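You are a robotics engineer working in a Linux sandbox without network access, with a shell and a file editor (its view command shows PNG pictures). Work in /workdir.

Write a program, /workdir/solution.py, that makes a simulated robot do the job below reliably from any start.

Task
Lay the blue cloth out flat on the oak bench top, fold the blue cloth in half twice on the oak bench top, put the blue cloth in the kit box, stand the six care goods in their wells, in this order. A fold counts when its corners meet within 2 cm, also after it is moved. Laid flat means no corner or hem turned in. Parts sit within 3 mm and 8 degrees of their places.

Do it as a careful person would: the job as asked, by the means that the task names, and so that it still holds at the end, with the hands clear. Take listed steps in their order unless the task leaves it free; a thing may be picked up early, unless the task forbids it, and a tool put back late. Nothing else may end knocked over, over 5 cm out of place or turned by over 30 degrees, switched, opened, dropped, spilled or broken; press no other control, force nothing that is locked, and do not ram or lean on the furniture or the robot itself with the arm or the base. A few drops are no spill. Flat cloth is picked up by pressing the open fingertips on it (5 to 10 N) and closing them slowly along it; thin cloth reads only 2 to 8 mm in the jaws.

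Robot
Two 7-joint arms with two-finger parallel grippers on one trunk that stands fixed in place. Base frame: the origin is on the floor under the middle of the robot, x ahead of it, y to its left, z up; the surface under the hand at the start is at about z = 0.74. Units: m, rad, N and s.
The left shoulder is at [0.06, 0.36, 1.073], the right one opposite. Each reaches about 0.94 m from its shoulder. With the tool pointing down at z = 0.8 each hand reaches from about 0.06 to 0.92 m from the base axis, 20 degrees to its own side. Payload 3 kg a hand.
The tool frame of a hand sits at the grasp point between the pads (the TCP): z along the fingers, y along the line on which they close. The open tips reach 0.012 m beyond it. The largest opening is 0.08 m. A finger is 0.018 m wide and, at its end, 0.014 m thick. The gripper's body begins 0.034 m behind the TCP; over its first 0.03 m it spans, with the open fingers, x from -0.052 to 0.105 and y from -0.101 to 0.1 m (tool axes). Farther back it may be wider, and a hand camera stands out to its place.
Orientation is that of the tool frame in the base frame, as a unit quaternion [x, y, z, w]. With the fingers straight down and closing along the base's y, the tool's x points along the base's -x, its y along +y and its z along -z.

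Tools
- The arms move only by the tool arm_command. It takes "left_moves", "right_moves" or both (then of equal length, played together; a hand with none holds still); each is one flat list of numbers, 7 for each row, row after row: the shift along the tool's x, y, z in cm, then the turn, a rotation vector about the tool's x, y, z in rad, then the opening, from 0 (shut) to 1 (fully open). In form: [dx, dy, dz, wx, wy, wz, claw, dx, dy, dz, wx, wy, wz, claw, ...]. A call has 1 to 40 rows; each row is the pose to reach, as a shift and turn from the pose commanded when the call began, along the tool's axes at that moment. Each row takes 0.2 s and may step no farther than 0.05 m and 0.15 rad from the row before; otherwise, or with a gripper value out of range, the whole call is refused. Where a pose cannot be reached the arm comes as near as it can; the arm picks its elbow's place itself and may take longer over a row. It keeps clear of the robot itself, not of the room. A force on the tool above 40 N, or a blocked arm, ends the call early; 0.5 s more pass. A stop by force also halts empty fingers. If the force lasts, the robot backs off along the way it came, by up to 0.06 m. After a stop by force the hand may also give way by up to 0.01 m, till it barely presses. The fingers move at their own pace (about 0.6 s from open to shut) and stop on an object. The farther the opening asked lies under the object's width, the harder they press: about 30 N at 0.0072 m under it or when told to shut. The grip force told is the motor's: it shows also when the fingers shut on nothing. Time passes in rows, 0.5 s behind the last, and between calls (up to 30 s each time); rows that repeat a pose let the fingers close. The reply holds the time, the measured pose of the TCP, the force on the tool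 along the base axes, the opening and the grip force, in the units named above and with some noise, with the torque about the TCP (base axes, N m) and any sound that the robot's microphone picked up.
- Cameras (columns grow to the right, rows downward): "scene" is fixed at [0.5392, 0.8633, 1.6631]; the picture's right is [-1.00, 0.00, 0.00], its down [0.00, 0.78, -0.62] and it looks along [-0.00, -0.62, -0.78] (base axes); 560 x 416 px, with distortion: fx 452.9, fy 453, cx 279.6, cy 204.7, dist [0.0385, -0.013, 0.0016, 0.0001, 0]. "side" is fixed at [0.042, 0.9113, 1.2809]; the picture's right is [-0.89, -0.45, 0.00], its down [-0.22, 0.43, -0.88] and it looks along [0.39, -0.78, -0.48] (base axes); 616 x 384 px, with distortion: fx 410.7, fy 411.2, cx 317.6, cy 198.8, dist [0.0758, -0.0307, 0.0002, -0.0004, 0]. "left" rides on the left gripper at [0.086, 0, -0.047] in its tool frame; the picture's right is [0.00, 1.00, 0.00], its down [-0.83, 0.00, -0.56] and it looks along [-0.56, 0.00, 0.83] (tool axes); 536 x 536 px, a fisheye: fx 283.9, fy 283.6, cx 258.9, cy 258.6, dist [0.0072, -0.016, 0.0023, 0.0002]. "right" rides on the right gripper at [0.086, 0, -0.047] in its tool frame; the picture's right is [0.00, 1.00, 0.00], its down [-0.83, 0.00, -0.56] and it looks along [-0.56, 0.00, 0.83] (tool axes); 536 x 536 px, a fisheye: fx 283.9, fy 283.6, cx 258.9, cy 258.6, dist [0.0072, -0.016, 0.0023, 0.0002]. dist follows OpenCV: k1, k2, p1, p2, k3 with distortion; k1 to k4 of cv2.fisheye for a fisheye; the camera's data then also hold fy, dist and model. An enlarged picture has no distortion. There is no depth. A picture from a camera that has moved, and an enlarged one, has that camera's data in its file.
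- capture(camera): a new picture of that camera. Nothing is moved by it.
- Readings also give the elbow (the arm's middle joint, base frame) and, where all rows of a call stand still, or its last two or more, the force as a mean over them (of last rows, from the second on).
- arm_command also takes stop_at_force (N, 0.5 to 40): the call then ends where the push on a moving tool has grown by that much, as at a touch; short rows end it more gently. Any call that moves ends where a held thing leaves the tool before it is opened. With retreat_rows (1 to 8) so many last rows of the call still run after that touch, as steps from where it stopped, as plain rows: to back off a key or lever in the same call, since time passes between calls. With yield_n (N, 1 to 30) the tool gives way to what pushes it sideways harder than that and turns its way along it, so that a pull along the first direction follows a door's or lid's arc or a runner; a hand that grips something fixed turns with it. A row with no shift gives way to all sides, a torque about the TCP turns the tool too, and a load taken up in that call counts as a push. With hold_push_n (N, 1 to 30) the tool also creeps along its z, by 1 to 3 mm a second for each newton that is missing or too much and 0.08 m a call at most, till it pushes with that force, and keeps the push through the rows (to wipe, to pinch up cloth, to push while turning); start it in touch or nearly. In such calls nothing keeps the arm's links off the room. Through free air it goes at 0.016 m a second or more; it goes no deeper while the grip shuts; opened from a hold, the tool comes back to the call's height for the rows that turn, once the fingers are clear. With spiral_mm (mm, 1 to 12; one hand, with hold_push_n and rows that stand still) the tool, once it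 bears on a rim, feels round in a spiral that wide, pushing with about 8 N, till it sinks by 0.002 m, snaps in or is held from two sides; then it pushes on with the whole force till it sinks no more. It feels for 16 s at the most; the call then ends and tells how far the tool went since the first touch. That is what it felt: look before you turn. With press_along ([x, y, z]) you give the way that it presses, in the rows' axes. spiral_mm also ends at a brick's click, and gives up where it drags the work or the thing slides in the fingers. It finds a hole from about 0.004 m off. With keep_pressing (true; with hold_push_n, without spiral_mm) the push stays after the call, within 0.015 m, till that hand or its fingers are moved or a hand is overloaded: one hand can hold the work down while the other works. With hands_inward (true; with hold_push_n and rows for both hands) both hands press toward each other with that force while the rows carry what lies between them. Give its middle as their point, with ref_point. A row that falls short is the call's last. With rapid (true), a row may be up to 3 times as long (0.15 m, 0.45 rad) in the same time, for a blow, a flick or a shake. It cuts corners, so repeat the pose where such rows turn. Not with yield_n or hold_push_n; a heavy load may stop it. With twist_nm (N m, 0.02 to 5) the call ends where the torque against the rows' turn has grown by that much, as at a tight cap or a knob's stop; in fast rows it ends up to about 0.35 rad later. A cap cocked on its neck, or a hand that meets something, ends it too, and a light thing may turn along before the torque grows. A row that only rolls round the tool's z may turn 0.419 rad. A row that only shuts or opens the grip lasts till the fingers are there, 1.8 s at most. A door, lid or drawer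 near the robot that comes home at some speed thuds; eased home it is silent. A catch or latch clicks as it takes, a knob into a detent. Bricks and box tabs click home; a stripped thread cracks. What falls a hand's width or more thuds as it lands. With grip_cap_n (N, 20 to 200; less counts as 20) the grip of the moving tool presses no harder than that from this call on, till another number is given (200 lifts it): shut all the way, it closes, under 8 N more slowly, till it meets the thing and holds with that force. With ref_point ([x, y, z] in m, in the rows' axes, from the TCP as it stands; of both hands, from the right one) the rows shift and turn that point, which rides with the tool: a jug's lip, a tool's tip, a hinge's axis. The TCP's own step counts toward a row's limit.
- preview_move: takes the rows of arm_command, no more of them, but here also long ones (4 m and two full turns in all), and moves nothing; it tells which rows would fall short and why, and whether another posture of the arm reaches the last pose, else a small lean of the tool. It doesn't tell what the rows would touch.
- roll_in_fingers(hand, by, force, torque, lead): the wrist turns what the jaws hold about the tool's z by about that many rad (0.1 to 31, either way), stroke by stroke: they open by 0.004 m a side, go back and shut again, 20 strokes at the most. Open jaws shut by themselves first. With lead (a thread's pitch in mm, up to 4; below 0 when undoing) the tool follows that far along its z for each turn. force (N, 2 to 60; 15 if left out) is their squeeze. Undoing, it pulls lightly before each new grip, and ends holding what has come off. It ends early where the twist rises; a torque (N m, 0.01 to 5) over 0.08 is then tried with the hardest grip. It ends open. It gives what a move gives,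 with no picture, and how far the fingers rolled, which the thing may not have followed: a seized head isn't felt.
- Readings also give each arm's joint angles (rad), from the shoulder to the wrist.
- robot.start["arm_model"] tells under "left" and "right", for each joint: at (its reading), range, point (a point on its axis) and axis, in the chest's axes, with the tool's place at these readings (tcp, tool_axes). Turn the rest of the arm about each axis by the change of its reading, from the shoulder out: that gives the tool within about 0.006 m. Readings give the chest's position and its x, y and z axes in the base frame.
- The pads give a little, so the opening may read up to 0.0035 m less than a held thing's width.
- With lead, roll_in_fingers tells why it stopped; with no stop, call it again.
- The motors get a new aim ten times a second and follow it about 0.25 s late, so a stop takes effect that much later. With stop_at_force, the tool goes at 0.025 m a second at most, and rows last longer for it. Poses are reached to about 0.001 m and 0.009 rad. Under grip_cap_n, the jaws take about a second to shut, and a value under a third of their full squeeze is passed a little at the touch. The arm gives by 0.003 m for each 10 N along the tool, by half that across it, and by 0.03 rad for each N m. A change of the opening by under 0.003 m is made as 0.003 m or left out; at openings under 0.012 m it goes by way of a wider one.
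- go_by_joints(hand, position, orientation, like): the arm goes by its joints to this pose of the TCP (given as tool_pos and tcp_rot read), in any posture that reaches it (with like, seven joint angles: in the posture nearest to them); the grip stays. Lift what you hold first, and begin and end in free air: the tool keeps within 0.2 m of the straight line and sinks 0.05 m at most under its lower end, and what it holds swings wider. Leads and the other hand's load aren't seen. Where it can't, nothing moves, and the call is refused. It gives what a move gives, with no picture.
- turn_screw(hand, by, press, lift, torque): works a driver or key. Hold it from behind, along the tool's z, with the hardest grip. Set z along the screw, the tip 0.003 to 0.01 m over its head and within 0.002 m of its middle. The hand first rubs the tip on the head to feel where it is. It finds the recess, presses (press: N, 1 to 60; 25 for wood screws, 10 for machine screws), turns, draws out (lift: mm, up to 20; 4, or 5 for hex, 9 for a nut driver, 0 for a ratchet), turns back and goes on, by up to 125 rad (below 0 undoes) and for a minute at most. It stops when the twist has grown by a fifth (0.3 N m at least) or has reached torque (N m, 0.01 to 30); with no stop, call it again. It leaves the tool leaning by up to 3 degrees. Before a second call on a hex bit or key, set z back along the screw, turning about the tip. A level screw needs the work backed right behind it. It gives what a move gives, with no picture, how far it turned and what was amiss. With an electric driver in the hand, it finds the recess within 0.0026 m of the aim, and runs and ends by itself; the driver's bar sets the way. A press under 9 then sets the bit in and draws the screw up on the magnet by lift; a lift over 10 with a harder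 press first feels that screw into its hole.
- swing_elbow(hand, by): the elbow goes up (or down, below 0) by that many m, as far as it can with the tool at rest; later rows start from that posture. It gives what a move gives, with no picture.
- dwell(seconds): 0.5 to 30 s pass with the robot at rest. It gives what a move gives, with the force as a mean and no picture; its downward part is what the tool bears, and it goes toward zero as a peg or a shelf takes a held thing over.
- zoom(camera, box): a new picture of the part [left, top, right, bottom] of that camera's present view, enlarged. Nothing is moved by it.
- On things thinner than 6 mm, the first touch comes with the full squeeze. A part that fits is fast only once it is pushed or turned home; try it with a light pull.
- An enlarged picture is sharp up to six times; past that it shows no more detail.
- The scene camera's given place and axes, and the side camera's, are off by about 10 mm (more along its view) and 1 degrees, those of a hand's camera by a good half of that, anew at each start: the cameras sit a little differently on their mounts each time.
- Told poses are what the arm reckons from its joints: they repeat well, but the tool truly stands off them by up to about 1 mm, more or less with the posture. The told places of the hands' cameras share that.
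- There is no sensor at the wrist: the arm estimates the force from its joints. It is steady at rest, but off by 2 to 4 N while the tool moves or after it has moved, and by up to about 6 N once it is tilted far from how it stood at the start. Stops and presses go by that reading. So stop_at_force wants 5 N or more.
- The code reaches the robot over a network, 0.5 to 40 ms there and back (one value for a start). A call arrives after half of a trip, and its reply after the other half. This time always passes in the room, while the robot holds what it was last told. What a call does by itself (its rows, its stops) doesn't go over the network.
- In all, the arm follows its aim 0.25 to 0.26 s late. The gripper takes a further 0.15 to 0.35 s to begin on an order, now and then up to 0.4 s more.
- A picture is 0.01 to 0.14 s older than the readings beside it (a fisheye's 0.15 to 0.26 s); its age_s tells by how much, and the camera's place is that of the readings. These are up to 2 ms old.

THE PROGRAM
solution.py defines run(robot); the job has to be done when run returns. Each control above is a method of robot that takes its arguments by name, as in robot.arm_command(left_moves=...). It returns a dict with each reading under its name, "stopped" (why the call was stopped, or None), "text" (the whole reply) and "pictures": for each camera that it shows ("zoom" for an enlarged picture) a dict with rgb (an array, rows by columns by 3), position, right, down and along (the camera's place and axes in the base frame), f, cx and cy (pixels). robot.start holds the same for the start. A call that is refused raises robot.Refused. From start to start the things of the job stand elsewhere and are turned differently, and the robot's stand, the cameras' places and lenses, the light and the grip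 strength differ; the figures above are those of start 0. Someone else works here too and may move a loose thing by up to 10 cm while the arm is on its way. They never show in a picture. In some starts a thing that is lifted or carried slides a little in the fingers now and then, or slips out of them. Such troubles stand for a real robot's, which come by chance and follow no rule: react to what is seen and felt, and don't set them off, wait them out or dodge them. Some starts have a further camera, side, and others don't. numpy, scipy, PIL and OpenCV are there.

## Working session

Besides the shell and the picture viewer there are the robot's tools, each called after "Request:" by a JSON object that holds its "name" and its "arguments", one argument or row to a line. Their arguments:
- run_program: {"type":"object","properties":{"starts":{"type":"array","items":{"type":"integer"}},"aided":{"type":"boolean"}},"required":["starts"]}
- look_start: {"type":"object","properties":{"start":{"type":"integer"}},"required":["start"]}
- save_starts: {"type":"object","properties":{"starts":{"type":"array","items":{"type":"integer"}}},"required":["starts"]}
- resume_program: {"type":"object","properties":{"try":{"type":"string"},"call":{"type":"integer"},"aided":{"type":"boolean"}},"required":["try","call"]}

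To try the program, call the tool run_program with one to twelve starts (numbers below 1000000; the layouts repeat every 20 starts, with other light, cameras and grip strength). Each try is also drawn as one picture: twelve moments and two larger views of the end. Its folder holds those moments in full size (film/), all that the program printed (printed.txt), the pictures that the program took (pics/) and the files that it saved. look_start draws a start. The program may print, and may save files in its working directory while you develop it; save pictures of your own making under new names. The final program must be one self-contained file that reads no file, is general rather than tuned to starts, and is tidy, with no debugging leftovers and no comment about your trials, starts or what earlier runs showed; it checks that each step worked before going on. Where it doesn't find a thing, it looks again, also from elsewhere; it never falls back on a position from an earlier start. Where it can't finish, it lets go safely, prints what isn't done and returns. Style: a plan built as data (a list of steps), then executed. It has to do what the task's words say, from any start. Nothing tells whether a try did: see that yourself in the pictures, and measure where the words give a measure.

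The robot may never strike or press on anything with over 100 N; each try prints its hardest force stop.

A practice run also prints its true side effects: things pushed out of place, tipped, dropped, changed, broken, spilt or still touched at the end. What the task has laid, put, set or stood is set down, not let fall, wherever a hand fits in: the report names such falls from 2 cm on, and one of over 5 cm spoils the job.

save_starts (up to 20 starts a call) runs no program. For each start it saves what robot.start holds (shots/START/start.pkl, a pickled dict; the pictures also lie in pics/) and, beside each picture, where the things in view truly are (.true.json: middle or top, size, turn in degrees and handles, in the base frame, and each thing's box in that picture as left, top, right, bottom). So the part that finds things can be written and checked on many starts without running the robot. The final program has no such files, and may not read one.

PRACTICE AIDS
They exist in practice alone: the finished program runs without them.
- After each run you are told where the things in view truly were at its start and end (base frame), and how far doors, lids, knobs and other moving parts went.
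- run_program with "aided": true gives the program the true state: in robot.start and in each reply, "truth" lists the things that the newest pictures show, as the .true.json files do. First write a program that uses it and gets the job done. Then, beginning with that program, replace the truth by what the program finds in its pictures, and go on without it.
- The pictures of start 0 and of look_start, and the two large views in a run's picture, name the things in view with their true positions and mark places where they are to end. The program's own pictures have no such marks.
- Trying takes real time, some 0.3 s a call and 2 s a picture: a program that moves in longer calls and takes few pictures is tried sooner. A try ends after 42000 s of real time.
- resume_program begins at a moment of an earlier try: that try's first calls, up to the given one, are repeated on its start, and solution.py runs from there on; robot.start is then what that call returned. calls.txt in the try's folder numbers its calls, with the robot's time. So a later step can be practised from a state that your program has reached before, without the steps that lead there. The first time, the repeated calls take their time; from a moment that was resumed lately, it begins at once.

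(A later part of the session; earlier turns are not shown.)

```bash
cd /workdir; cat src/e_room.py src/f_goods.py
```

```text
# ---------------------------------------------------------------- what is where

BAY_FROM_WELLS = 0.145          # from the middle of the wells to the middle of the cloth's compartment
BAY_SIDE = 0.182
BOX_TOP_Z = 0.766


class Room:
    """The bench, the box, the goods and the bystanders, as last seen."""

    def __init__(self, arms):
        self.arms = arms
        self.edges = None           # near x, far x, right y, left y
        self.wells = {}             # good -> place of its well
        self.bay = None             # middle of the cloth's compartment
        self.goods = {}             # good -> place
        self.seated = set()
        self.bystanders = np.zeros((0, 4))
        self.work = None            # middle of the square on which the cloth is worked

    def survey(self):
        """Looks over the bench with both hands, and calibrates their cameras on its edges."""
        arms = self.arms
        views = {h: [arms.look(h)] for h in HANDS}
        for x, y, yaw, height in ((0.54, 0.30, 0.0, 0.42), (0.62, 0.24, np.pi / 2, 0.29), (0.53, 0.26, np.pi, 0.39)):
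            arms.travel({h: view_pose((x, y * SIDE[h]), -SIDE[h] * yaw, height) for h in HANDS}, rest=1)
            for h in HANDS:
                views[h].append(arms.look(h))
        arms.mount, self.edges = calibrate(views)
        arms.walls = (self.edges[1] + 0.005, self.edges[2] - 0.005)
        views = views["left"] + views["right"]
        low, high = self.edges[[0, 2]], self.edges[[1, 3]]
        wells = max((find_wells(view, low, high, 0.001) for view in views[4:]), key=len)
        if len(wells) < 4:
            raise Trouble("the wells are not in view")
        self.measure_box(np.median(wells[:, :2], axis=0))
        self.look_for_goods(views)
        self.bystanders = self.find_bystanders(views)
        left_of_box = self.bay[1] + BAY_SIDE / 2 + 0.055 + CLOTH_SIDE / 2
        self.work = np.array([max(self.edges[0] + 0.045, 0.385) + CLOTH_SIDE / 2, max(left_of_box, 0.08)])

    def measure_box(self, around):
        """Looks at the wells from several sides, which also refines the right camera's mount."""
        arms, views, sightings = self.arms, [], []
        for yaw, back in ((np.pi, 0.0), (np.pi / 2, 0.0), (0.0, 0.0), (0.0, 0.07), (np.pi / 4, 0.02), (2.3, 0.04)):
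            arms.travel({"left": parked("left"), "right": pitched(around - back * unit(yaw), 0.91, yaw, 0)}, rest=1)
            view = arms.look("right")
            wells = find_wells(view, around - 0.22, around + 0.22)
            if len(wells) == len(GOODS):
                around = wells[:, :2].mean(0)
                views.append(view)
                sightings.append(wells)
            if len(views) == 4:
                break
        else:
            raise Trouble("the six wells were not seen from several sides")
        arms.mount["right"], places = refine_mount(views, sightings, arms.mount["right"])
        self.wells = dict(zip(sorted(GOODS, key=lambda good: good.width), places))
        across = np.linalg.svd(places - places.mean(0))[2][1]
        bays = places.mean(0) + BAY_FROM_WELLS * np.array([across, -across])
        colours = sum(warmth(view.sample(view.colour, at_height(bays[None], BENCH_Z))[0]) for view in views)
        self.bay = bays[np.argmin(colours)]

    def find_bystanders(self, views, grain=0.005):
        """Posts round whatever hides the oak from every view, besides the cloth, the box and the goods."""
        low, high = self.edges[[0, 2]] + 0.02, self.edges[[1, 3]] - 0.02
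        plans = np.array([view.plan(low, high, BENCH_Z, grain) for view in views])
        oak = (warmth(plans) > 0.12) & (warmth(plans) < 0.42)
        blue = (warmth(plans) < -0.12) & (plans[..., 1] > plans[..., 0])
        disc = cv2.getStructuringElement(cv2.MORPH_ELLIPSE, (9, 9))
        cloth = cv2.dilate((~oak.any(0) & (blue.sum(0) > 1)).astype(np.uint8), disc)
        hidden = cv2.morphologyEx((~oak.any(0) & (cloth == 0)).astype(np.uint8), cv2.MORPH_OPEN, disc)
        known = np.array([self.bay, self.wells_middle(), *self.goods.values()])
        rims = [rim[::2] for rim, _ in outlines(hidden, low, grain) if norm(rim.mean(0) - known).min() > 0.08]
        return np.array([[*xy, 0.006, BENCH_Z + 0.10] for rim in rims for xy in rim]).reshape(-1, 4)

    def wells_middle(self):
        return np.mean(list(self.wells.values()), axis=0)

    def box_heading(self):
        return heading(self.wells_middle() - self.bay)

    def follow_box(self, view, least=1):
        """Moves the box, as remembered, onto the empty wells in this view. Returns how far, or None if too few show."""
        seen = find_wells(view, self.wells_middle() - 0.2, self.wells_middle() + 0.2)
        empty = [good for good in GOODS if good not in self.seated]
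        known = np.array([self.wells[good] for good in empty]).reshape(-1, 2)
        alike = np.abs(seen[:, 2:] - [good.width + WELL_PLAY for good in empty]) < 0.003
        options = []
        for (i, k), turn in product(np.argwhere(alike), np.arange(-0.6, 0.61, 0.02)):
            moved = turned(known - known[k], turn) + seen[i, :2]
            near = alike * np.maximum(0.005 - norm(seen[:, None, :2] - moved), 0)
            options.append((near.sum() - 0.01 * norm(moved - known).mean(), turn, np.argwhere(near > 0).tolist()))
        _, turn, pairs = max(options, default=(0, 0, []))
        if len(pairs) < least:
            return None
        now, before = (places[index, :2] for places, index in zip((seen, known), np.transpose(pairs)))

        def follow(xy):
            return turned(xy - before.mean(0), turn) + now.mean(0)

        self.bay = follow(self.bay)
        self.wells = {good: follow(xy) for good, xy in self.wells.items()}
        self.wells.update({empty[k]: seen[i, :2] for i, k in pairs})
        self.goods.update({good: self.wells[good] for good in self.seated})
        return norm(now - before).max()

    def look_at_box(self):
        """Finds the box again while its wells are empty."""
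        for yaw, height in ((np.pi / 2, 0.26), (0.0, 0.36), (np.pi, 0.36)):
            self.arms.travel({"right": within_reach("right", view_pose(self.wells_middle(), yaw, height))}, rest=1)
            if self.follow_box(self.arms.look("right"), least=4) is not None:
                return
        raise Trouble("the box is not to be seen")

    def look_for_goods(self, views, goods=GOODS):
        """Updates the places of the goods that these views show; returns those that they don't."""
        found = {good: find_good(views, good, self.edges) for good in goods}
        self.goods.update({good: xy for good, xy in found.items() if xy is not None})
        return [good for good, xy in found.items() if xy is None]

    def overview(self, goods):
        """Looks from high up, and from elsewhere too, until all these goods have been seen."""
        near, (_, y) = self.edges[0], self.wells_middle()
        for xy, yaw in (((near + 0.22, y + 0.05), 0.0), ((near + 0.2, y + 0.25), 0.0),
                        ((near + 0.3, y - 0.05), np.pi), ((near + 0.15, y + 0.1), np.pi / 2)):
            self.arms.travel({"right": view_pose(xy, yaw, 0.37, 0.4)})
            goods = self.look_for_goods([self.arms.look("right")], goods)
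            if not goods:
                break
        return goods

    def posts(self, but=None):
        """Everything that stands on the bench, as upright posts."""
        rows = [[*xy, good.width / 2, BENCH_Z + good.height + 0.004 * (good in self.seated)]
                for good, xy in self.goods.items() if good != but]
        for u, v in product(np.arange(-0.09, 0.201, 0.01), np.arange(-0.09, 0.091, 0.01)):
            rim = max(-u, abs(v), u - 0.11) > 0.085
            if rim or u > 0.085:
                rows.append([*(self.bay + turned((u, v), self.box_heading())), 0.006, BOX_TOP_Z if rim else INSERT_Z])
        return np.concatenate([rows, self.bystanders])

    def clearance(self, pose, but=None):
        posts = self.posts(but)
        return clearance(pose, posts[norm(posts[:, :2] - xy_of(pose)) < 0.16], self.arms.walls)


    def goods_clearance(self, pose):
        posts = self.posts()
        return clearance(pose, posts[posts[:, 3] > BOX_TOP_Z], self.arms.walls)

    def in_cloths_way(self, xy):
        """Whether a good there would stand on the work square, or between it and the box."""
        return xy[1] > self.work[1] - 0.26 or (abs(xy[0] - self.bay[0]) < 0.12 and xy[1] > self.bay[1] - 0.09)

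# ---------------------------------------------------------------- handling the goods

HOVER_Z = 0.86
PITCHES = (0, -0.1, -0.2, -0.32, -0.45, -0.56, 0.15, 0.3, 0.45, 0.56)


def grip_height(good, pitch):
    """Of the TCP above a good's foot: on its body, yet high enough for the fingertips to clear the box."""
    return max(0.035, good.height - 0.030) + 0.007 * abs(pitch)


class Goods:
    """Picks the care goods up with the right hand and stands them down again."""

    def __init__(self, arms, room):
        self.arms, self.room = arms, room
        self.taken = None           # the good last gripped
        self.pitch = 0.0            # of the fingers against it

    def best_pose(self, good, xy, foot_z, pitches):
        """The roomiest and most upright pose round a good that stands at xy, and its room."""
        middle, gap = middle_yaw("right", xy), good.width + 0.016
        posts = self.room.posts(but=good)
        posts = posts[norm(posts[:, :2] - xy) < 0.16]
        options = []
        for yaw, pitch in product(middle + np.arange(-2.5, 2.51, 0.2), pitches):
            pose = pitched(xy, foot_z + grip_height(good, pitch), yaw, pitch, gap)
            if all(in_reach("right", pose._replace(z=z)) for z in (pose.z, HOVER_Z, CLEAR_Z)):
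                free = clearance(pose, posts, self.arms.walls)
                options.append((min(free, 0.012) - 0.012 * abs(pitch) - 0.001 * abs(yaw - middle + 0.6), pose, free))
        if not options:
            raise Trouble(f"no pose reaches the {good.name}")
        return max(options)[1:]

    def sight_pose(self, pose):
        """A hovering pose, as the given one is turned, with the camera as nearly over it as can be."""
        hover = pose._replace(z=HOVER_Z + 0.02)
        ahead = 0.13 * np.tan(max(pitch_of(pose) - 0.1, 0.0))
        offset = rotation_of(hover).apply(CAMERA_ON_TOOL)[:2] + ahead * unit(pose.yaw)
        for share in (1.0, 0.7, 0.4):
            moved = shifted(hover, -share * offset)
            if in_reach("right", moved) and clearance(moved, self.room.bystanders, self.arms.walls) > 0.015:
                return moved
        return hover

    def sees_at(self, good, xy, within):
        found = find_good([self.arms.look("right")], good, self.room.edges)
        return found is not None and norm(found - xy) < within

    def aim_at(self, good):
        """Finds the good again from close by; returns the pose in which to grip it."""
        arms, room = self.arms, self.room
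        for _ in range(3):
            pose, free = self.best_pose(good, room.goods[good], BENCH_Z, PITCHES)
            arms.travel({"right": pose._replace(z=CLEAR_Z)}, rest=1)
            view = arms.look("right")
            if room.look_for_goods([view], [good]) and room.overview([good]):
                raise Trouble(f"the {good.name} is not to be seen")
            if norm(room.goods[good] - xy_of(pose)) > 0.015:
                continue
            aslant, _ = fit_crown(view, good, room.goods[good], span=0.012)
            arms.go({"right": [self.sight_pose(pose._replace(x=aslant[0], y=aslant[1]))]}, rest=1)
            xy, score = fit_crown(arms.look("right"), good, aslant, span=0.009)
            log('aim',good.name,'aslant',(aslant-xy)*1000,'hue',(room.goods[good]-xy)*1000,'true',(np.array(_TR[good.name]['centre'][:2])-xy)*1000 if good.name in _TR else '',np.array(pose[3:6]),'free',free,'score',score)
            room.goods[good] = xy
            if free < 0.001:
                raise Trouble(f"there is no room round the {good.name}")
            pose = pose._replace(x=xy[0], y=xy[1])
            arms.go({"right": [pose._replace(z=BENCH_Z + good.height + TIP + 0.012)]}, rest=1)
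            if self.sees_at(good, xy, 0.012):
                return pose
        raise Trouble(f"the {good.name} was not where it had been seen")

    def pick(self, good):
        arms = self.arms
        pose = self.aim_at(good)
        arms.go({"right": [pose]}, step=0.012, rest=1)
        arms.set_gap(["right"], 0.0)
        self.taken, self.pitch = good, pitch_of(pose)
        self.check_hold(good)
        arms.go({"right": [arms.pose("right")._replace(z=CLEAR_Z)]}, step=0.03)
        self.check_hold(good)

    def holds(self, good):
        return self.arms.asked_gap["right"] == 0 and -0.006 < self.arms.gap("right") - good.width < 0.004

    def check_hold(self, good):
        if not self.holds(good):
            raise Trouble(f"the {good.name} is not in the fingers")

    def lower(self, pose, from_z):
        """Lowers what is held towards the pose until it touches; returns how high above it that was."""
        arms = self.arms
        arms.go({"right": [pose._replace(z=from_z)]}, rest=1)
        arms.go({"right": [pose._replace(z=from_z)]})
        arms.move({"right": [pose._replace(z=pose.z - 0.002)]}, step=0.0025, rest=1, stop_at_force=6)
        return arms.pose("right").z - pose.z

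    def release(self, good):
        """Lets go and rises. Returns whether the good stayed behind; if not, the jaws are shut on it again."""
        arms = self.arms
        pose = arms.pose("right")._replace(gap=good.width + 0.016)
        if self.room.clearance(pose, but=good) < 0.003:
            pose = pose._replace(gap=good.width + 0.009)
        arms.set_gap(["right"], pose.gap)
        arms.go({"right": [pose._replace(z=CLEAR_Z)]}, step=0.03)
        self.room.goods[good] = xy_of(pose)
        if self.sees_at(good, xy_of(pose), 0.025):
            return True
        arms.set_gap(["right"], 0.0)
        return not self.holds(good)

    def free_spot(self, good):
        """A place on the bench, away from the cloth's square, where the good is easy to take again."""
        room = self.room
        spots = np.array(list(product(np.arange(room.edges[0] + 0.04, room.edges[1] - 0.12, 0.01),
                                      np.arange(room.edges[2] + 0.13, room.bay[1] + 0.02, 0.01))))
        reach = norm(spots - SHOULDER["right"][:2])
        spots = spots[(reach > 0.36) & (reach < 0.74) & (norm(spots - room.bay) > 0.15)]
        posts = room.posts(but=good)
        free = (norm(spots[:, None] - posts[:, :2]) - posts[:, 2] + 0.04 * (posts[:, 3] <= BOX_TOP_Z)).min(1)
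        return spots[np.argmax(np.minimum(free, 0.10) + 0.1 * np.minimum(norm(spots - room.bay), 0.22)
                               - 0.02 * norm(spots - room.wells[good]))]

    def set_aside(self, good):
        """Stands the held good on a free spot of the bench."""
        xy = self.free_spot(good)
        pose = self.best_pose(good, xy, BENCH_Z, [self.pitch])[0]._replace(gap=0.0)
        self.arms.travel({"right": pose._replace(z=CLEAR_Z)})
        self.check_hold(good)
        self.lower(pose, pose.z + 0.015)
        if not self.release(good):
            raise Trouble(f"the {good.name} did not leave the fingers")

    def aim_at_well(self, good):
        """Finds the good's well again from close by; returns the pose that seats the good, and its room."""
        arms, room = self.arms, self.room
        for attempt in range(4):
            pose, free = self.best_pose(good, room.wells[good], WELL_FLOOR_Z, [self.pitch])
            pose = pose._replace(gap=0.0)
            arms.travel({"right": self.sight_pose(pose)._replace(z=CLEAR_Z + 0.08 * (attempt % 2))}, rest=1)
            self.check_hold(good)
            moved = room.follow_box(arms.look("right"))
            log('well',good.name,moved,np.array(pose[3:6]),'free',free)
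            if moved is not None and moved < 0.01 and attempt % 2 == 0:
                return shifted(pose, room.wells[good] - xy_of(pose)), free
        raise Trouble(f"the well of the {good.name} is not to be seen")

    def seat(self, good):
        """Stands the held good in its well."""
        arms = self.arms
        pose, free = self.aim_at_well(good)
        if free < 0.0005:
            raise Trouble(f"there is no room round the well of the {good.name}")
        arms.go({"right": [pose._replace(z=CLEAR_Z)]})
        short = self.lower(pose, pose.z + INSERT_Z - WELL_FLOOR_Z + 0.014)
        if short > 0.008:
            down = rotation_of(arms.pose("right")).inv().apply([0, 0, -1])
            arms.move({"right": [arms.pose("right")]}, rest=1, hold_push_n=10, spiral_mm=4,
                      press_along=[float(v) for v in down])
            short = arms.pose("right").z - pose.z
        log('seat',good.name,'short',short*1000,'off',(xy_of(arms.pose('right'))-xy_of(pose))*1000)
        if short > 0.012:
            raise Trouble(f"the {good.name} did not go into its well")
        if not self.release(good):
            raise Trouble(f"the {good.name} did not leave the fingers")
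        self.room.seated.add(good)

    def take(self, good):
        if not (self.taken == good and self.holds(good)):
            if good in self.room.overview([g for g in GOODS if g not in self.room.seated]):
                raise Trouble(f"the {good.name} is not to be seen")
            self.pick(good)

    def clear_away(self, good):
        """Stands the good aside if it is in the cloth's way."""
        room = self.room
        if good not in room.goods and room.overview([good]):
            raise Trouble(f"the {good.name} is not to be seen")
        if room.in_cloths_way(room.goods[good]):
            self.take(good)
            self.set_aside(good)

    def stand_in_well(self, good):
        self.take(good)
        self.seat(good)

    def let_go(self):
        """Stands a held good down on the bench; else opens the fingers and rises."""
        arms = self.arms
        arms.move({"right": [arms.pose("right")._replace(z=max(arms.pose("right").z, CLEAR_Z))]}, step=0.03)
        if self.taken and self.holds(self.taken):
            self.set_aside(self.taken)
        arms.unwind("right")

    def check_all(self):
        """Looks into the box once more."""
        room = self.room
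        self.arms.travel({"right": within_reach("right", view_pose(room.wells_middle() + [-0.05, 0], 0.0, 0.26))}, rest=1)
        view = self.arms.look("right")
        places = {good: find_good([view], good, room.edges) for good in GOODS}
        log('check',{g.name:None if xy is None else np.round((xy-room.wells[g])*1000) for g,xy in places.items()})
```

```bash
cd /workdir; cat src/g_cloth.py src/h_plan.py
```

```text
# ---------------------------------------------------------------- handling the cloth

TOUCH_Z = BENCH_Z + TIP + 0.006     # of the TCP, just short of pressing on the cloth
PINCH_GAP = 0.044
SWINGS = (0, -0.4, 0.4, -0.8, 0.8)


class Cloth:
    """Looks at the cloth, pinches it and lets it go."""

    def __init__(self, arms, room):
        self.arms, self.room = arms, room
        self.shape = None
        self.shunned = []           # hands and places at which a pinch has just failed

    def outline_in(self, view, grain=0.001):
        room = self.room
        low, high = room.edges[[0, 2]] + 0.003, room.edges[[1, 3]] - 0.003
        plan = view.plan(low, high, BENCH_Z + 0.002, grain)
        blue = ((warmth(plan) < -0.02) & (plan[..., 1] > plan[..., 0])).astype(np.uint8)
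        box = room.bay + turned([(-0.11, -0.11), (-0.11, 0.11), (0.22, 0.11), (0.22, -0.11)], room.box_heading())
        in_box = cv2.fillConvexPoly(np.zeros_like(blue), np.int32((box - low)[:, ::-1] / grain), 1)
        blue &= (in_box == 0) | (plan[..., 1] > 1.28 * plan[..., 0] + 3)
        found = outlines(cv2.morphologyEx(blue, cv2.MORPH_OPEN, np.ones((3, 3))), low, grain)
        outline, area = max(found, key=lambda f: f[1], default=(None, 0.0))
        return Shape(outline) if area > 0.004 else None

    def aside(self, hand):
        """Where a hand waits while the other one works on the cloth."""
        x, y = self.room.work
        return Pose(x - 0.08, y + 0.44 * SIDE[hand], 0.98, -SIDE[hand] * np.pi / 2)

    def see(self, around=None):
        """Finds the cloth's outline from above; looks from elsewhere if it is not under the camera."""
        arms, work = self.arms, self.room.work
        for hand in HANDS:
            arms.unwind(hand)
        if around is None:
            around = work if self.shape else work + [0, 0.15]
        for shift in ((0, 0), (0, 0.25), (0, -0.25), (0.15, 0.1), (-0.1, 0.1)):
            hand = "left" if around[1] > work[1] + 0.05 else "right"
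            above = view_pose(around - [0, 0.02 * SIDE[hand]], -SIDE[hand] * np.pi / 2, 0.38, 0.45)
            arms.travel({h: within_reach(h, above) if h == hand else self.aside(h) for h in HANDS}, rest=1)
            self.shape = self.outline_in(arms.look(hand))
            if self.shape and norm(self.shape.middle - around) < 0.13:
                return self.shape
            around = self.shape.middle if self.shape else work + shift
        raise Trouble("the cloth is not to be seen")

    def pinch_poses(self, hand, xy, ridge, gap, swings=(0,)):
        """Poses that pinch up a ridge of about this heading at xy, the plainest first, with their cost."""
        middle, options = middle_yaw(hand, xy), []
        shunned = any(h == hand and norm(xy - place) < 0.01 for h, place in self.shunned)
        for flip, swing, pitch in product((0, np.pi), swings, (0, -0.15, 0.15, -0.3, 0.3, 0.45)):
            pose = pitched(xy, TOUCH_Z, wrap(ridge + flip + swing, middle), pitch, gap)
            if in_reach(hand, pose) and self.room.clearance(pose) > 0.004 and not shunned:
                options.append((0.5 * abs(swing) + abs(pitch) + 0.03 * abs(pose.yaw - middle), pose))
        return sorted(options)

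    def pinch_one(self, hand, *spot):
        options = self.pinch_poses(hand, *spot)
        if not options:
            raise Trouble(f"the {hand} hand cannot reach the cloth")
        return {hand: options[0][1]}

    def pinch_pair(self, spots, swings=(0,), turn=0.0):
        """The cost of poses for both hands that leave room between the arms, and the poses (None if there are none)."""
        options = [[(cost, pose, arm_balls(hand, pose)) for cost, pose in self.pinch_poses(hand, *spot, swings)
                    if abs(pose.yaw + turn - middle_yaw(hand, self.room.work + [0, 0.12 * SIDE[hand]])) < 2.3]
                   for hand, spot in zip(HANDS, spots)]
        for left, right in sorted(product(*options), key=lambda pair: pair[0][0] + pair[1][0]):
            if room_between(left[2], right[2]) > 0.029:
                return left[0] + right[0], dict(left=left[1], right=right[1])
        return np.inf, None

    def come_down(self, poses):
        """Brings the fingertips to just over the cloth, two hands from outside; an idle hand steps aside."""
        if not poses:
            raise Trouble("the hands cannot both reach the cloth")
        arms, middle = self.arms, middle_of(poses)
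        self.shunned += [(h, xy_of(p)) for h, p in poses.items()]
        ways = {h: arms.route(h, self.aside(h)) for h in HANDS}
        for hand, pose in poses.items():
            outside, above = (within_reach(hand, shifted(pose, k * (xy_of(pose) - middle), 0.09)) for k in (0.25, 0))
            ways[hand] = arms.route(hand, outside._replace(z=CLEAR_Z)) + [above, pose._replace(z=pose.z + 0.012)]
        arms.go(ways)
        arms.go({h: [p] for h, p in poses.items()}, step=0.012)

    def pinch(self, poses, drifts=None, force=7):
        """Presses the open fingertips on the cloth and shuts them slowly, drifting so that no hem is strained."""
        arms = self.arms
        self.come_down(poses)
        arms.move({h: [shifted(p, drifts[h] * k if drifts else (0, 0))._replace(gap=p.gap * (1 - k))
                       for k in np.linspace(0, 1, 9)] for h, p in poses.items()}, lead=3, rest=6, hold_push_n=force)
        self.lift(poses, 0.03)
        self.check_hold(poses)

    def gather(self, poses):
        """Pushes up an arch of cloth and shuts the fingers on it once they are off the bench, so that it stays upright."""
        arms = self.arms
        self.come_down(poses)
        arms.move({h: [p] for h, p in poses.items()}, rest=5, hold_push_n=9)
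        arms.move({h: [p._replace(z=arms.pose(h).z, gap=gap) for gap in np.linspace(p.gap, 0.028, 4)]
                   for h, p in poses.items()}, lead=2, rest=5, hold_push_n=9)
        self.lift(poses, 0.016, step=0.006, rest=1)
        arms.set_gap(poses, 0.0)
        self.check_hold(poses)

    def lift(self, hands, height, **options):
        self.arms.move({h: [shifted(self.arms.pose(h), (0, 0), height)] for h in hands}, **options)

    def check_hold(self, hands):
        log('hold',{h:self.arms.gap(h) for h in hands})
        if min(map(self.arms.gap, hands)) < 0.0007:
            raise Trouble("the cloth is not in the fingers")
        self.shunned = []

    def press_and_slide(self, slides, gap):
        """Presses lightly on the cloth while the hands slide and the fingers open to this gap; then lifts them."""
        arms = self.arms
        poses = {h: arms.pose(h) for h in slides}
        arms.move({h: [shifted(p, slides[h] * k)._replace(gap=p.gap + (gap - p.gap) * k) for k in np.linspace(0, 1, 6)]
                   for h, p in poses.items()}, lead=3, rest=2, hold_push_n=5)
        self.rise(slides)
        self.shunned = []

    def rise(self, hands):
        self.arms.go({h: [within_reach(h, shifted(self.arms.pose(h), (0, 0), 0.08))] for h in hands}, step=0.025)

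    def carry(self, poses, stations, width=None):
        """The ways of one hand, or of two as a pair, through stations (middle, height over the bench, turn so far)."""
        ways = {hand: [] for hand in poses}
        for (middle, height, turn), (hand, pose) in product(stations, poses.items()):
            offset = xy_of(pose) - middle_of(poses)
            xy = middle + turned(offset * width / 2 / norm(offset) if width else offset, turn)
            moved = Pose(*xy, BENCH_Z + height, pose.yaw + turn, *turned(pose[4:6], turn), 0.0)
            ways[hand].append(within_reach(hand, moved))
        return ways

    def let_go(self):
        """Lowers the cloth if it hangs from a hand, opens the fingers and takes the hands away."""
        arms = self.arms
        holding = [h for h in HANDS if arms.asked_gap[h] == 0 and arms.gap(h) > 0.0007]
        if holding:
            arms.move({h: [within_reach(h, arms.pose(h)._replace(z=min(arms.pose(h).z, BENCH_Z + 0.05)))] for h in holding})
            arms.set_gap(holding, 0.04)
        arms.part_hands()


def middle_of(poses):
    return np.mean([xy_of(pose) for pose in poses.values()], axis=0)


# ---------------------------------------------------------------- spreading the cloth

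class Spreader:
    """Works on the cloth until it lies flat."""

    def __init__(self, cloth):
        self.cloth, self.arms, self.room = cloth, cloth.arms, cloth.room
        self.strokes = 0            # along the diagonals, since it was last laid down
        self.stroked = None         # the direction of the last one
        self.was_blunt = False

    def spread(self, rounds=30):
        self.strokes = 0
        for done in range(rounds):
            shape = self.cloth.see()
            report(done,shape)
            if self.strokes >= 2 and shape.is_flat(0.011 + 0.0005 * done):
                return
            try:
                self.improve(shape)
            except Trouble as trouble:
                print("while spreading the cloth:", trouble)
                log('TROUBLE',trouble)
                self.cloth.let_go()
        raise Trouble("the cloth does not lie flat")

    def improve(self, shape):
        """Smooths a nearly square cloth; else hangs it by two corners, turning it over if a tip stays tucked under."""
        poses, over = None, False
        if shape.is_nearly_square():
            worst = max(shape.tips(), key=lambda tip: tip.short)
            blunt = worst.short > BLUNT
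            if worst.short < 0.016 and self.strokes < (2 if blunt else 4) and shape.shows_four_corners():
                self.strokes += 1
                log('SMOOTH')
                return self.smooth(shape)
            over = blunt and (self.strokes > 0 or self.was_blunt)
            self.was_blunt = blunt and not over
            hem = sorted(shape.corners, key=lambda v: v.xy[0] * (worst.xy[0] - shape.centre[0]))[:2]
            poses = self.cloth.pinch_pair([spot_at(v) for v in sorted(hem, key=lambda v: -v.xy[1])], SWINGS)[1]
        self.strokes = 0
        poses = poses or self.best_pair(shape)
        log('LAY' if poses else 'TOW',over,[np.array(p[:4]) for p in (poses or {}).values()])
        return self.stretch_and_lay(shape, poses, over) if poses else self.tow(shape)

    def best_pair(self, shape):
        """The poses for the two vertices that are most worth holding, or None."""
        pairs = [(pair_merit(shape, a, b), a, b) for a, b in permutations(shape.vertices, 2)
                 if norm(a.xy - b.xy) > 0.13 and abs(wrap(heading(a.xy - b.xy) - np.pi / 2)) < 1.45]
        best = (max((pair[0] for pair in pairs), default=0) - 1.5, None)
        for merit, a, b in sorted(pairs, key=lambda pair: -pair[0]):
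            if merit < best[0]:
                break
            spots = [spot_at(a), spot_at(b)]
            turn = wrap(np.pi / 2 - heading(spots[0][0] - spots[1][0]))
            cost, poses = self.cloth.pinch_pair(spots, SWINGS, turn)
            best = max(best, (merit - 0.5 * cost - 0.2 * abs(turn), poses), key=lambda option: option[0])
        return best[1]

    def tow(self, shape):
        """Drags the cloth to the work square; from the box's side, or if it is there already, it goes through the air."""
        cloth, way = self.cloth, self.room.work - shape.middle
        hand = "right" if way[1] > 0.12 else "left"
        aloft = hand == "right" or norm(way) < 0.05
        ahead = shape.points[np.argmax((shape.points - shape.middle) @ way
                                       - 3 * np.abs(cross(shape.points - shape.middle, way)))]
        share = 0.7 if aloft or shape.area > 0.4 * CLOTH_SIDE ** 2 else 0.1
        xy = shape.middle + share * (ahead - shape.middle)
        poses = cloth.pinch_one(hand, xy, heading(way), 0.05, (0, -0.5, 0.5, -1.0, 1.0))
        cloth.pinch(poses)
        if aloft:
            stations = [(xy, 0.30, 0), (self.room.work + [0.13, 0], 0.28, 0), (self.room.work - [0.13, 0], 0.03, 0)]
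        else:
            stations = [(xy + way, 0.045, 0), (xy + way, 0.03, 0)]
        self.arms.go(cloth.carry(poses, stations))
        self.arms.set_gap([hand], 0.05)

    def stretch_and_lay(self, shape, poses, over):
        """Hangs the cloth from both hands, draws it taut and lays it down behind them, the other way up if `over`."""
        arms, cloth = self.arms, self.cloth
        across = xy_of(poses["left"]) - xy_of(poses["right"])
        turn = wrap(np.pi / 2 - heading(across))
        way = np.array([np.sign(cross(across, shape.middle - middle_of(poses))) * (-1 if over else 1), 0])
        give = {h: SIDE[h] * PINCH_GAP / 2 * abs(cross(unit(p.yaw), across)) / norm(across) for h, p in poses.items()}
        cloth.pinch(poses, {h: -give[h] * across / norm(across) * (norm(across) > 0.2) for h in HANDS})
        middle, end = middle_of(poses), self.room.work + way * (CLOTH_SIDE / 2 - 0.03)
        start = end - 0.33 * way + [0, 0.02]
        arms.go(cloth.carry(poses, [(middle + (start - middle) * k ** 2, 0.10 + 0.21 * k ** 0.5, turn * k)
                                    for k in np.linspace(0.1, 1, 5)], arms.span()))
        arms.move(cloth.carry(poses, [(start, 0.31, turn)], 0.35), step=0.005, stop_at_force=6)
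        log('stretched',round(arms.span(),3))
        end[1] += max(0.0, arms.span() - 0.25) * 0.7
        slope = ((0, 0.29), (0.35, 0.235), (0.92, 0.035), (1, 0.03 if over else TOUCH_Z - BENCH_Z))
        arms.go(cloth.carry(poses, [(start + (end - start) * k, height, turn) for k, height in slope], arms.span()),
                step=0.035)
        if over:
            arms.set_gap(HANDS, PINCH_GAP)
            cloth.rise(HANDS)
        else:
            cloth.press_and_slide({h: 0.015 * way + [0, give[h]] for h in HANDS}, PINCH_GAP)

    def smooth(self, shape):
        """Strokes two opposite tips outward, presses them down and draws their diagonal straight."""
        diagonals = [sorted((corner.xy for corner in shape.corners[i::2]), key=lambda xy: -xy[1]) for i in (0, 1)]
        if self.strokes == 1:
            left, right = min(diagonals, key=lambda d: norm(d[0] - d[1]))
        else:
            left, right = min(diagonals, key=lambda d: abs((d[0] - d[1]) @ self.stroked))
        outward = self.stroked = unit(heading(left - right))
        poses = self.cloth.pinch_pair([(left - 0.05 * outward, heading(outward), 0.0),
                                       (right + 0.05 * outward, heading(outward), 0.0)], SWINGS)[1]
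        self.cloth.come_down(poses)
        self.arms.go({h: [shifted(p, SIDE[h] * outward * reach, -0.002) for reach in (0, 0.029)]
                      for h, p in poses.items()}, step=0.008)
        slack = max(CLOTH_SIDE * np.sqrt(2) - norm(left - right), 0.0)
        self.cloth.press_and_slide({h: SIDE[h] * outward * (slack / 2 + 0.003) for h in HANDS}, 0.0)


def spot_at(vertex):
    """Where to pinch a vertex of the outline, the heading of the ridge, and the opening."""
    inset = np.clip(0.027 / np.tan(vertex.angle / 2), 0.02, 0.035)
    return vertex.xy + inset * unit(vertex.inward), vertex.inward, PINCH_GAP


# ---------------------------------------------------------------- folding the cloth and putting it away

class Folder:
    """Folds the flat cloth twice and draws it into the box."""

    def __init__(self, cloth):
        self.cloth, self.arms, self.room = cloth, cloth.arms, cloth.room

    def hang_and_lay(self, poses, ridge, end, way, sweep, drop=0.0):
        """Lifts the cloth by the ridge until both halves hang, and lays them down together, the fold leading."""
        arms, cloth = self.arms, self.cloth
        turn = wrap(heading(way) + np.pi / 2 - ridge, 0, np.pi)
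        start = end - way * (sweep + 0.13)
        arms.go(cloth.carry(poses, [(middle_of(poses), 0.17, 0), (start, 0.17, turn)]), step=0.025, rest=2)
        cloth.check_hold(poses)
        hang(arms,poses,start,way)
        arms.go(cloth.carry(poses, [(start, 0.16-drop, turn), (end - 0.13 * way, 0.105, turn),
                                    (end - 0.015 * way, 0.03, turn), (end, 0.021, turn)]), step=0.025)
        if drop:
            arms.set_gap(poses, 0.03)
            arms.go({h: [shifted(arms.pose(h), way * 0.03, 0.02)] for h in poses}, step=0.02)
        else: arms.set_gap(poses, 0.02)
        cloth.rise(poses)

    def fold_first(self):
        cloth = self.cloth
        centre, lines = cloth.shape.middle_lines()
        line = max(lines, key=lambda line: abs(line[1]))
        line = line * np.sign(line[1]) * (1 - 0.044 / norm(line))
        poses = cloth.pinch_pair([(centre + SIDE[h] * line / 2, heading(line), FULL_GAP if V.get('gather') else PINCH_GAP) for h in HANDS])[1]
        (cloth.gather if V.get('gather') else cloth.pinch)(poses)
        self.hang_and_lay(poses, heading(line), self.room.work - [0.085, 0], unit(np.pi), 0.13, 0 if V.get('gather') else .01)
        shape = cloth.see(); report('f1',shape)
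        if not shape.is_oblong(CLOTH_SIDE / 2, CLOTH_SIDE, 0.012):
            raise Trouble("the halves do not lie on each other")

    def fold_second(self):
        cloth, bay = self.cloth, self.room.bay
        centre, lines = cloth.shape.middle_lines()
        ridge = heading(min(lines, key=norm))
        poses = cloth.pinch_one("left", centre, ridge, FULL_GAP)
        cloth.gather(poses)
        end = np.array([bay[0], max(bay[1] + BAY_SIDE / 2 + 0.08, 0.0)])
        self.hang_and_lay(poses, ridge, end, unit(-np.pi / 2), 0.16)
        shape = cloth.see(end + [0, 0.06]); report('f2',shape)
        if not shape.is_oblong(CLOTH_SIDE / 2, CLOTH_SIDE / 2, 0.012):
            raise Trouble("the quarters do not lie on each other")

    def stow(self, deep=0.022, gap=0.034):
        """Scoops up the pack's fold with the right hand and draws the pack over the rim into the box."""
        arms, cloth, room = self.arms, self.cloth, self.room
        shape = cloth.shape
        room.look_at_box()
        into = unit(room.box_heading())
        a, b = sorted((corner.xy for corner in shape.corners), key=lambda xy: xy @ into)[2:]
        way = unit(wrap(heading(a - b) + np.pi / 2, heading(into), np.pi))
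        edge = shape.points[np.abs(cross(shape.points - (a + b) / 2, way)) < 0.01]
        xy = (a + b) / 2 + way * (((edge - (a + b) / 2) @ way).max() - deep + gap / 2)
        turn = wrap(heading(into) - heading(way))
        stations = [(xy + 0.015 * way, 0.055, 0)] + [
            (room.bay + into * along, height, turn)
            for along, height in ((-0.11, 0.067), (-0.02, 0.067), (0.045, 0.028), (0.062, 0.023))]
        options = [(min(room.goods_clearance(p) for p in cloth.carry({"right": pose}, stations)["right"]), cost, pose)
                   for cost, pose in cloth.pinch_poses("right", xy, heading(way) + np.pi / 2, gap)]
        if not options:
            raise Trouble("the right hand cannot reach the pack")
        pose = min(options, key=lambda option: option[1] - 50 * min(option[0], 0.015))[2]
        poses = {"right": shifted(pose, (0, 0), 0.004)}
        cloth.pinch(poses, {"right": -way * gap / 2}, force=6)
        arms.go(cloth.carry(poses, stations), step=0.02)
        arms.set_gap(poses, 0.024)
        cloth.rise(poses)
        self.check_stowed()

    def check_stowed(self):
        room = self.room
        room.look_at_box()
        shape = self.cloth.see(room.bay); report('box',shape)
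        if np.abs(turned(shape.points - room.bay, -room.box_heading())).max() > BAY_SIDE / 2:
            raise Trouble("the cloth is not inside the box")
        if not shape.is_oblong(CLOTH_SIDE / 2, CLOTH_SIDE / 2, 0.014):
            raise Trouble("the cloth has not stayed folded")


# ---------------------------------------------------------------- the plan

# undo: how to let go after a failure; back: how many steps earlier to begin again; vital: later steps depend on it
Step = namedtuple("Step", "name action undo tries back vital", defaults=(3, 0, True))


def make_plan(arms):
    room = Room(arms)
    goods, cloth = Goods(arms, room), Cloth(arms, room)
    spreader, folder = Spreader(cloth), Folder(cloth)
    return [
        Step("look over the bench", room.survey, arms.part_hands),
        *[Step(f"get the {good.name} out of the cloth's way", partial(goods.clear_away, good), goods.let_go,
               tries=5, vital=False) for good in GOODS],
        Step("lay the cloth out flat", spreader.spread, cloth.let_go, tries=2),
        Step("fold the cloth in half", folder.fold_first, cloth.let_go, tries=5, back=1),
        Step("fold the cloth in half again", folder.fold_second, cloth.let_go, tries=4, back=2),
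        Step("put the cloth in the kit box", folder.stow, cloth.let_go, tries=3, back=3),
        *[Step(f"stand the {good.name} in its well", partial(goods.stand_in_well, good), goods.let_go,
               tries=6, vital=False) for good in GOODS],
        Step("check the box", goods.check_all, goods.let_go, vital=False),
    ]


def execute(plan):
    """Takes the steps in their order, repeating those that fail. Returns the names of those not done."""
    failures, skipped, index = Counter(), [], 0
    while index < len(plan):
        step = plan[index]
        log('STEP',step.name,'call',_N[0]); TAG[0]='see_'+'-'.join(step.name.split()[:3:2]+step.name.split()[-1:])
        try:
            step.action()
            index += 1
        except Trouble as trouble:
            print(f"could not {step.name}: {trouble}")
            log('FAILED',trouble)
            with suppress(Trouble):
                step.undo()
            failures[index] += 1
            if failures[index] < step.tries and not (step.back and V.get('once')):
                index -= step.back
            elif step.vital and not V.get('once'):
                break
            else:
                skipped.append(step)
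                index += 1
    return [step.name for step in skipped + plan[index:]]


def run(robot):
    arms = Arms(robot)
    left_undone = execute(make_plan(arms))
    with suppress(Trouble):
        arms.travel({hand: parked(hand) for hand in HANDS})
    print("not done: " + "; ".join(left_undone) if left_undone else "the job is done")
```

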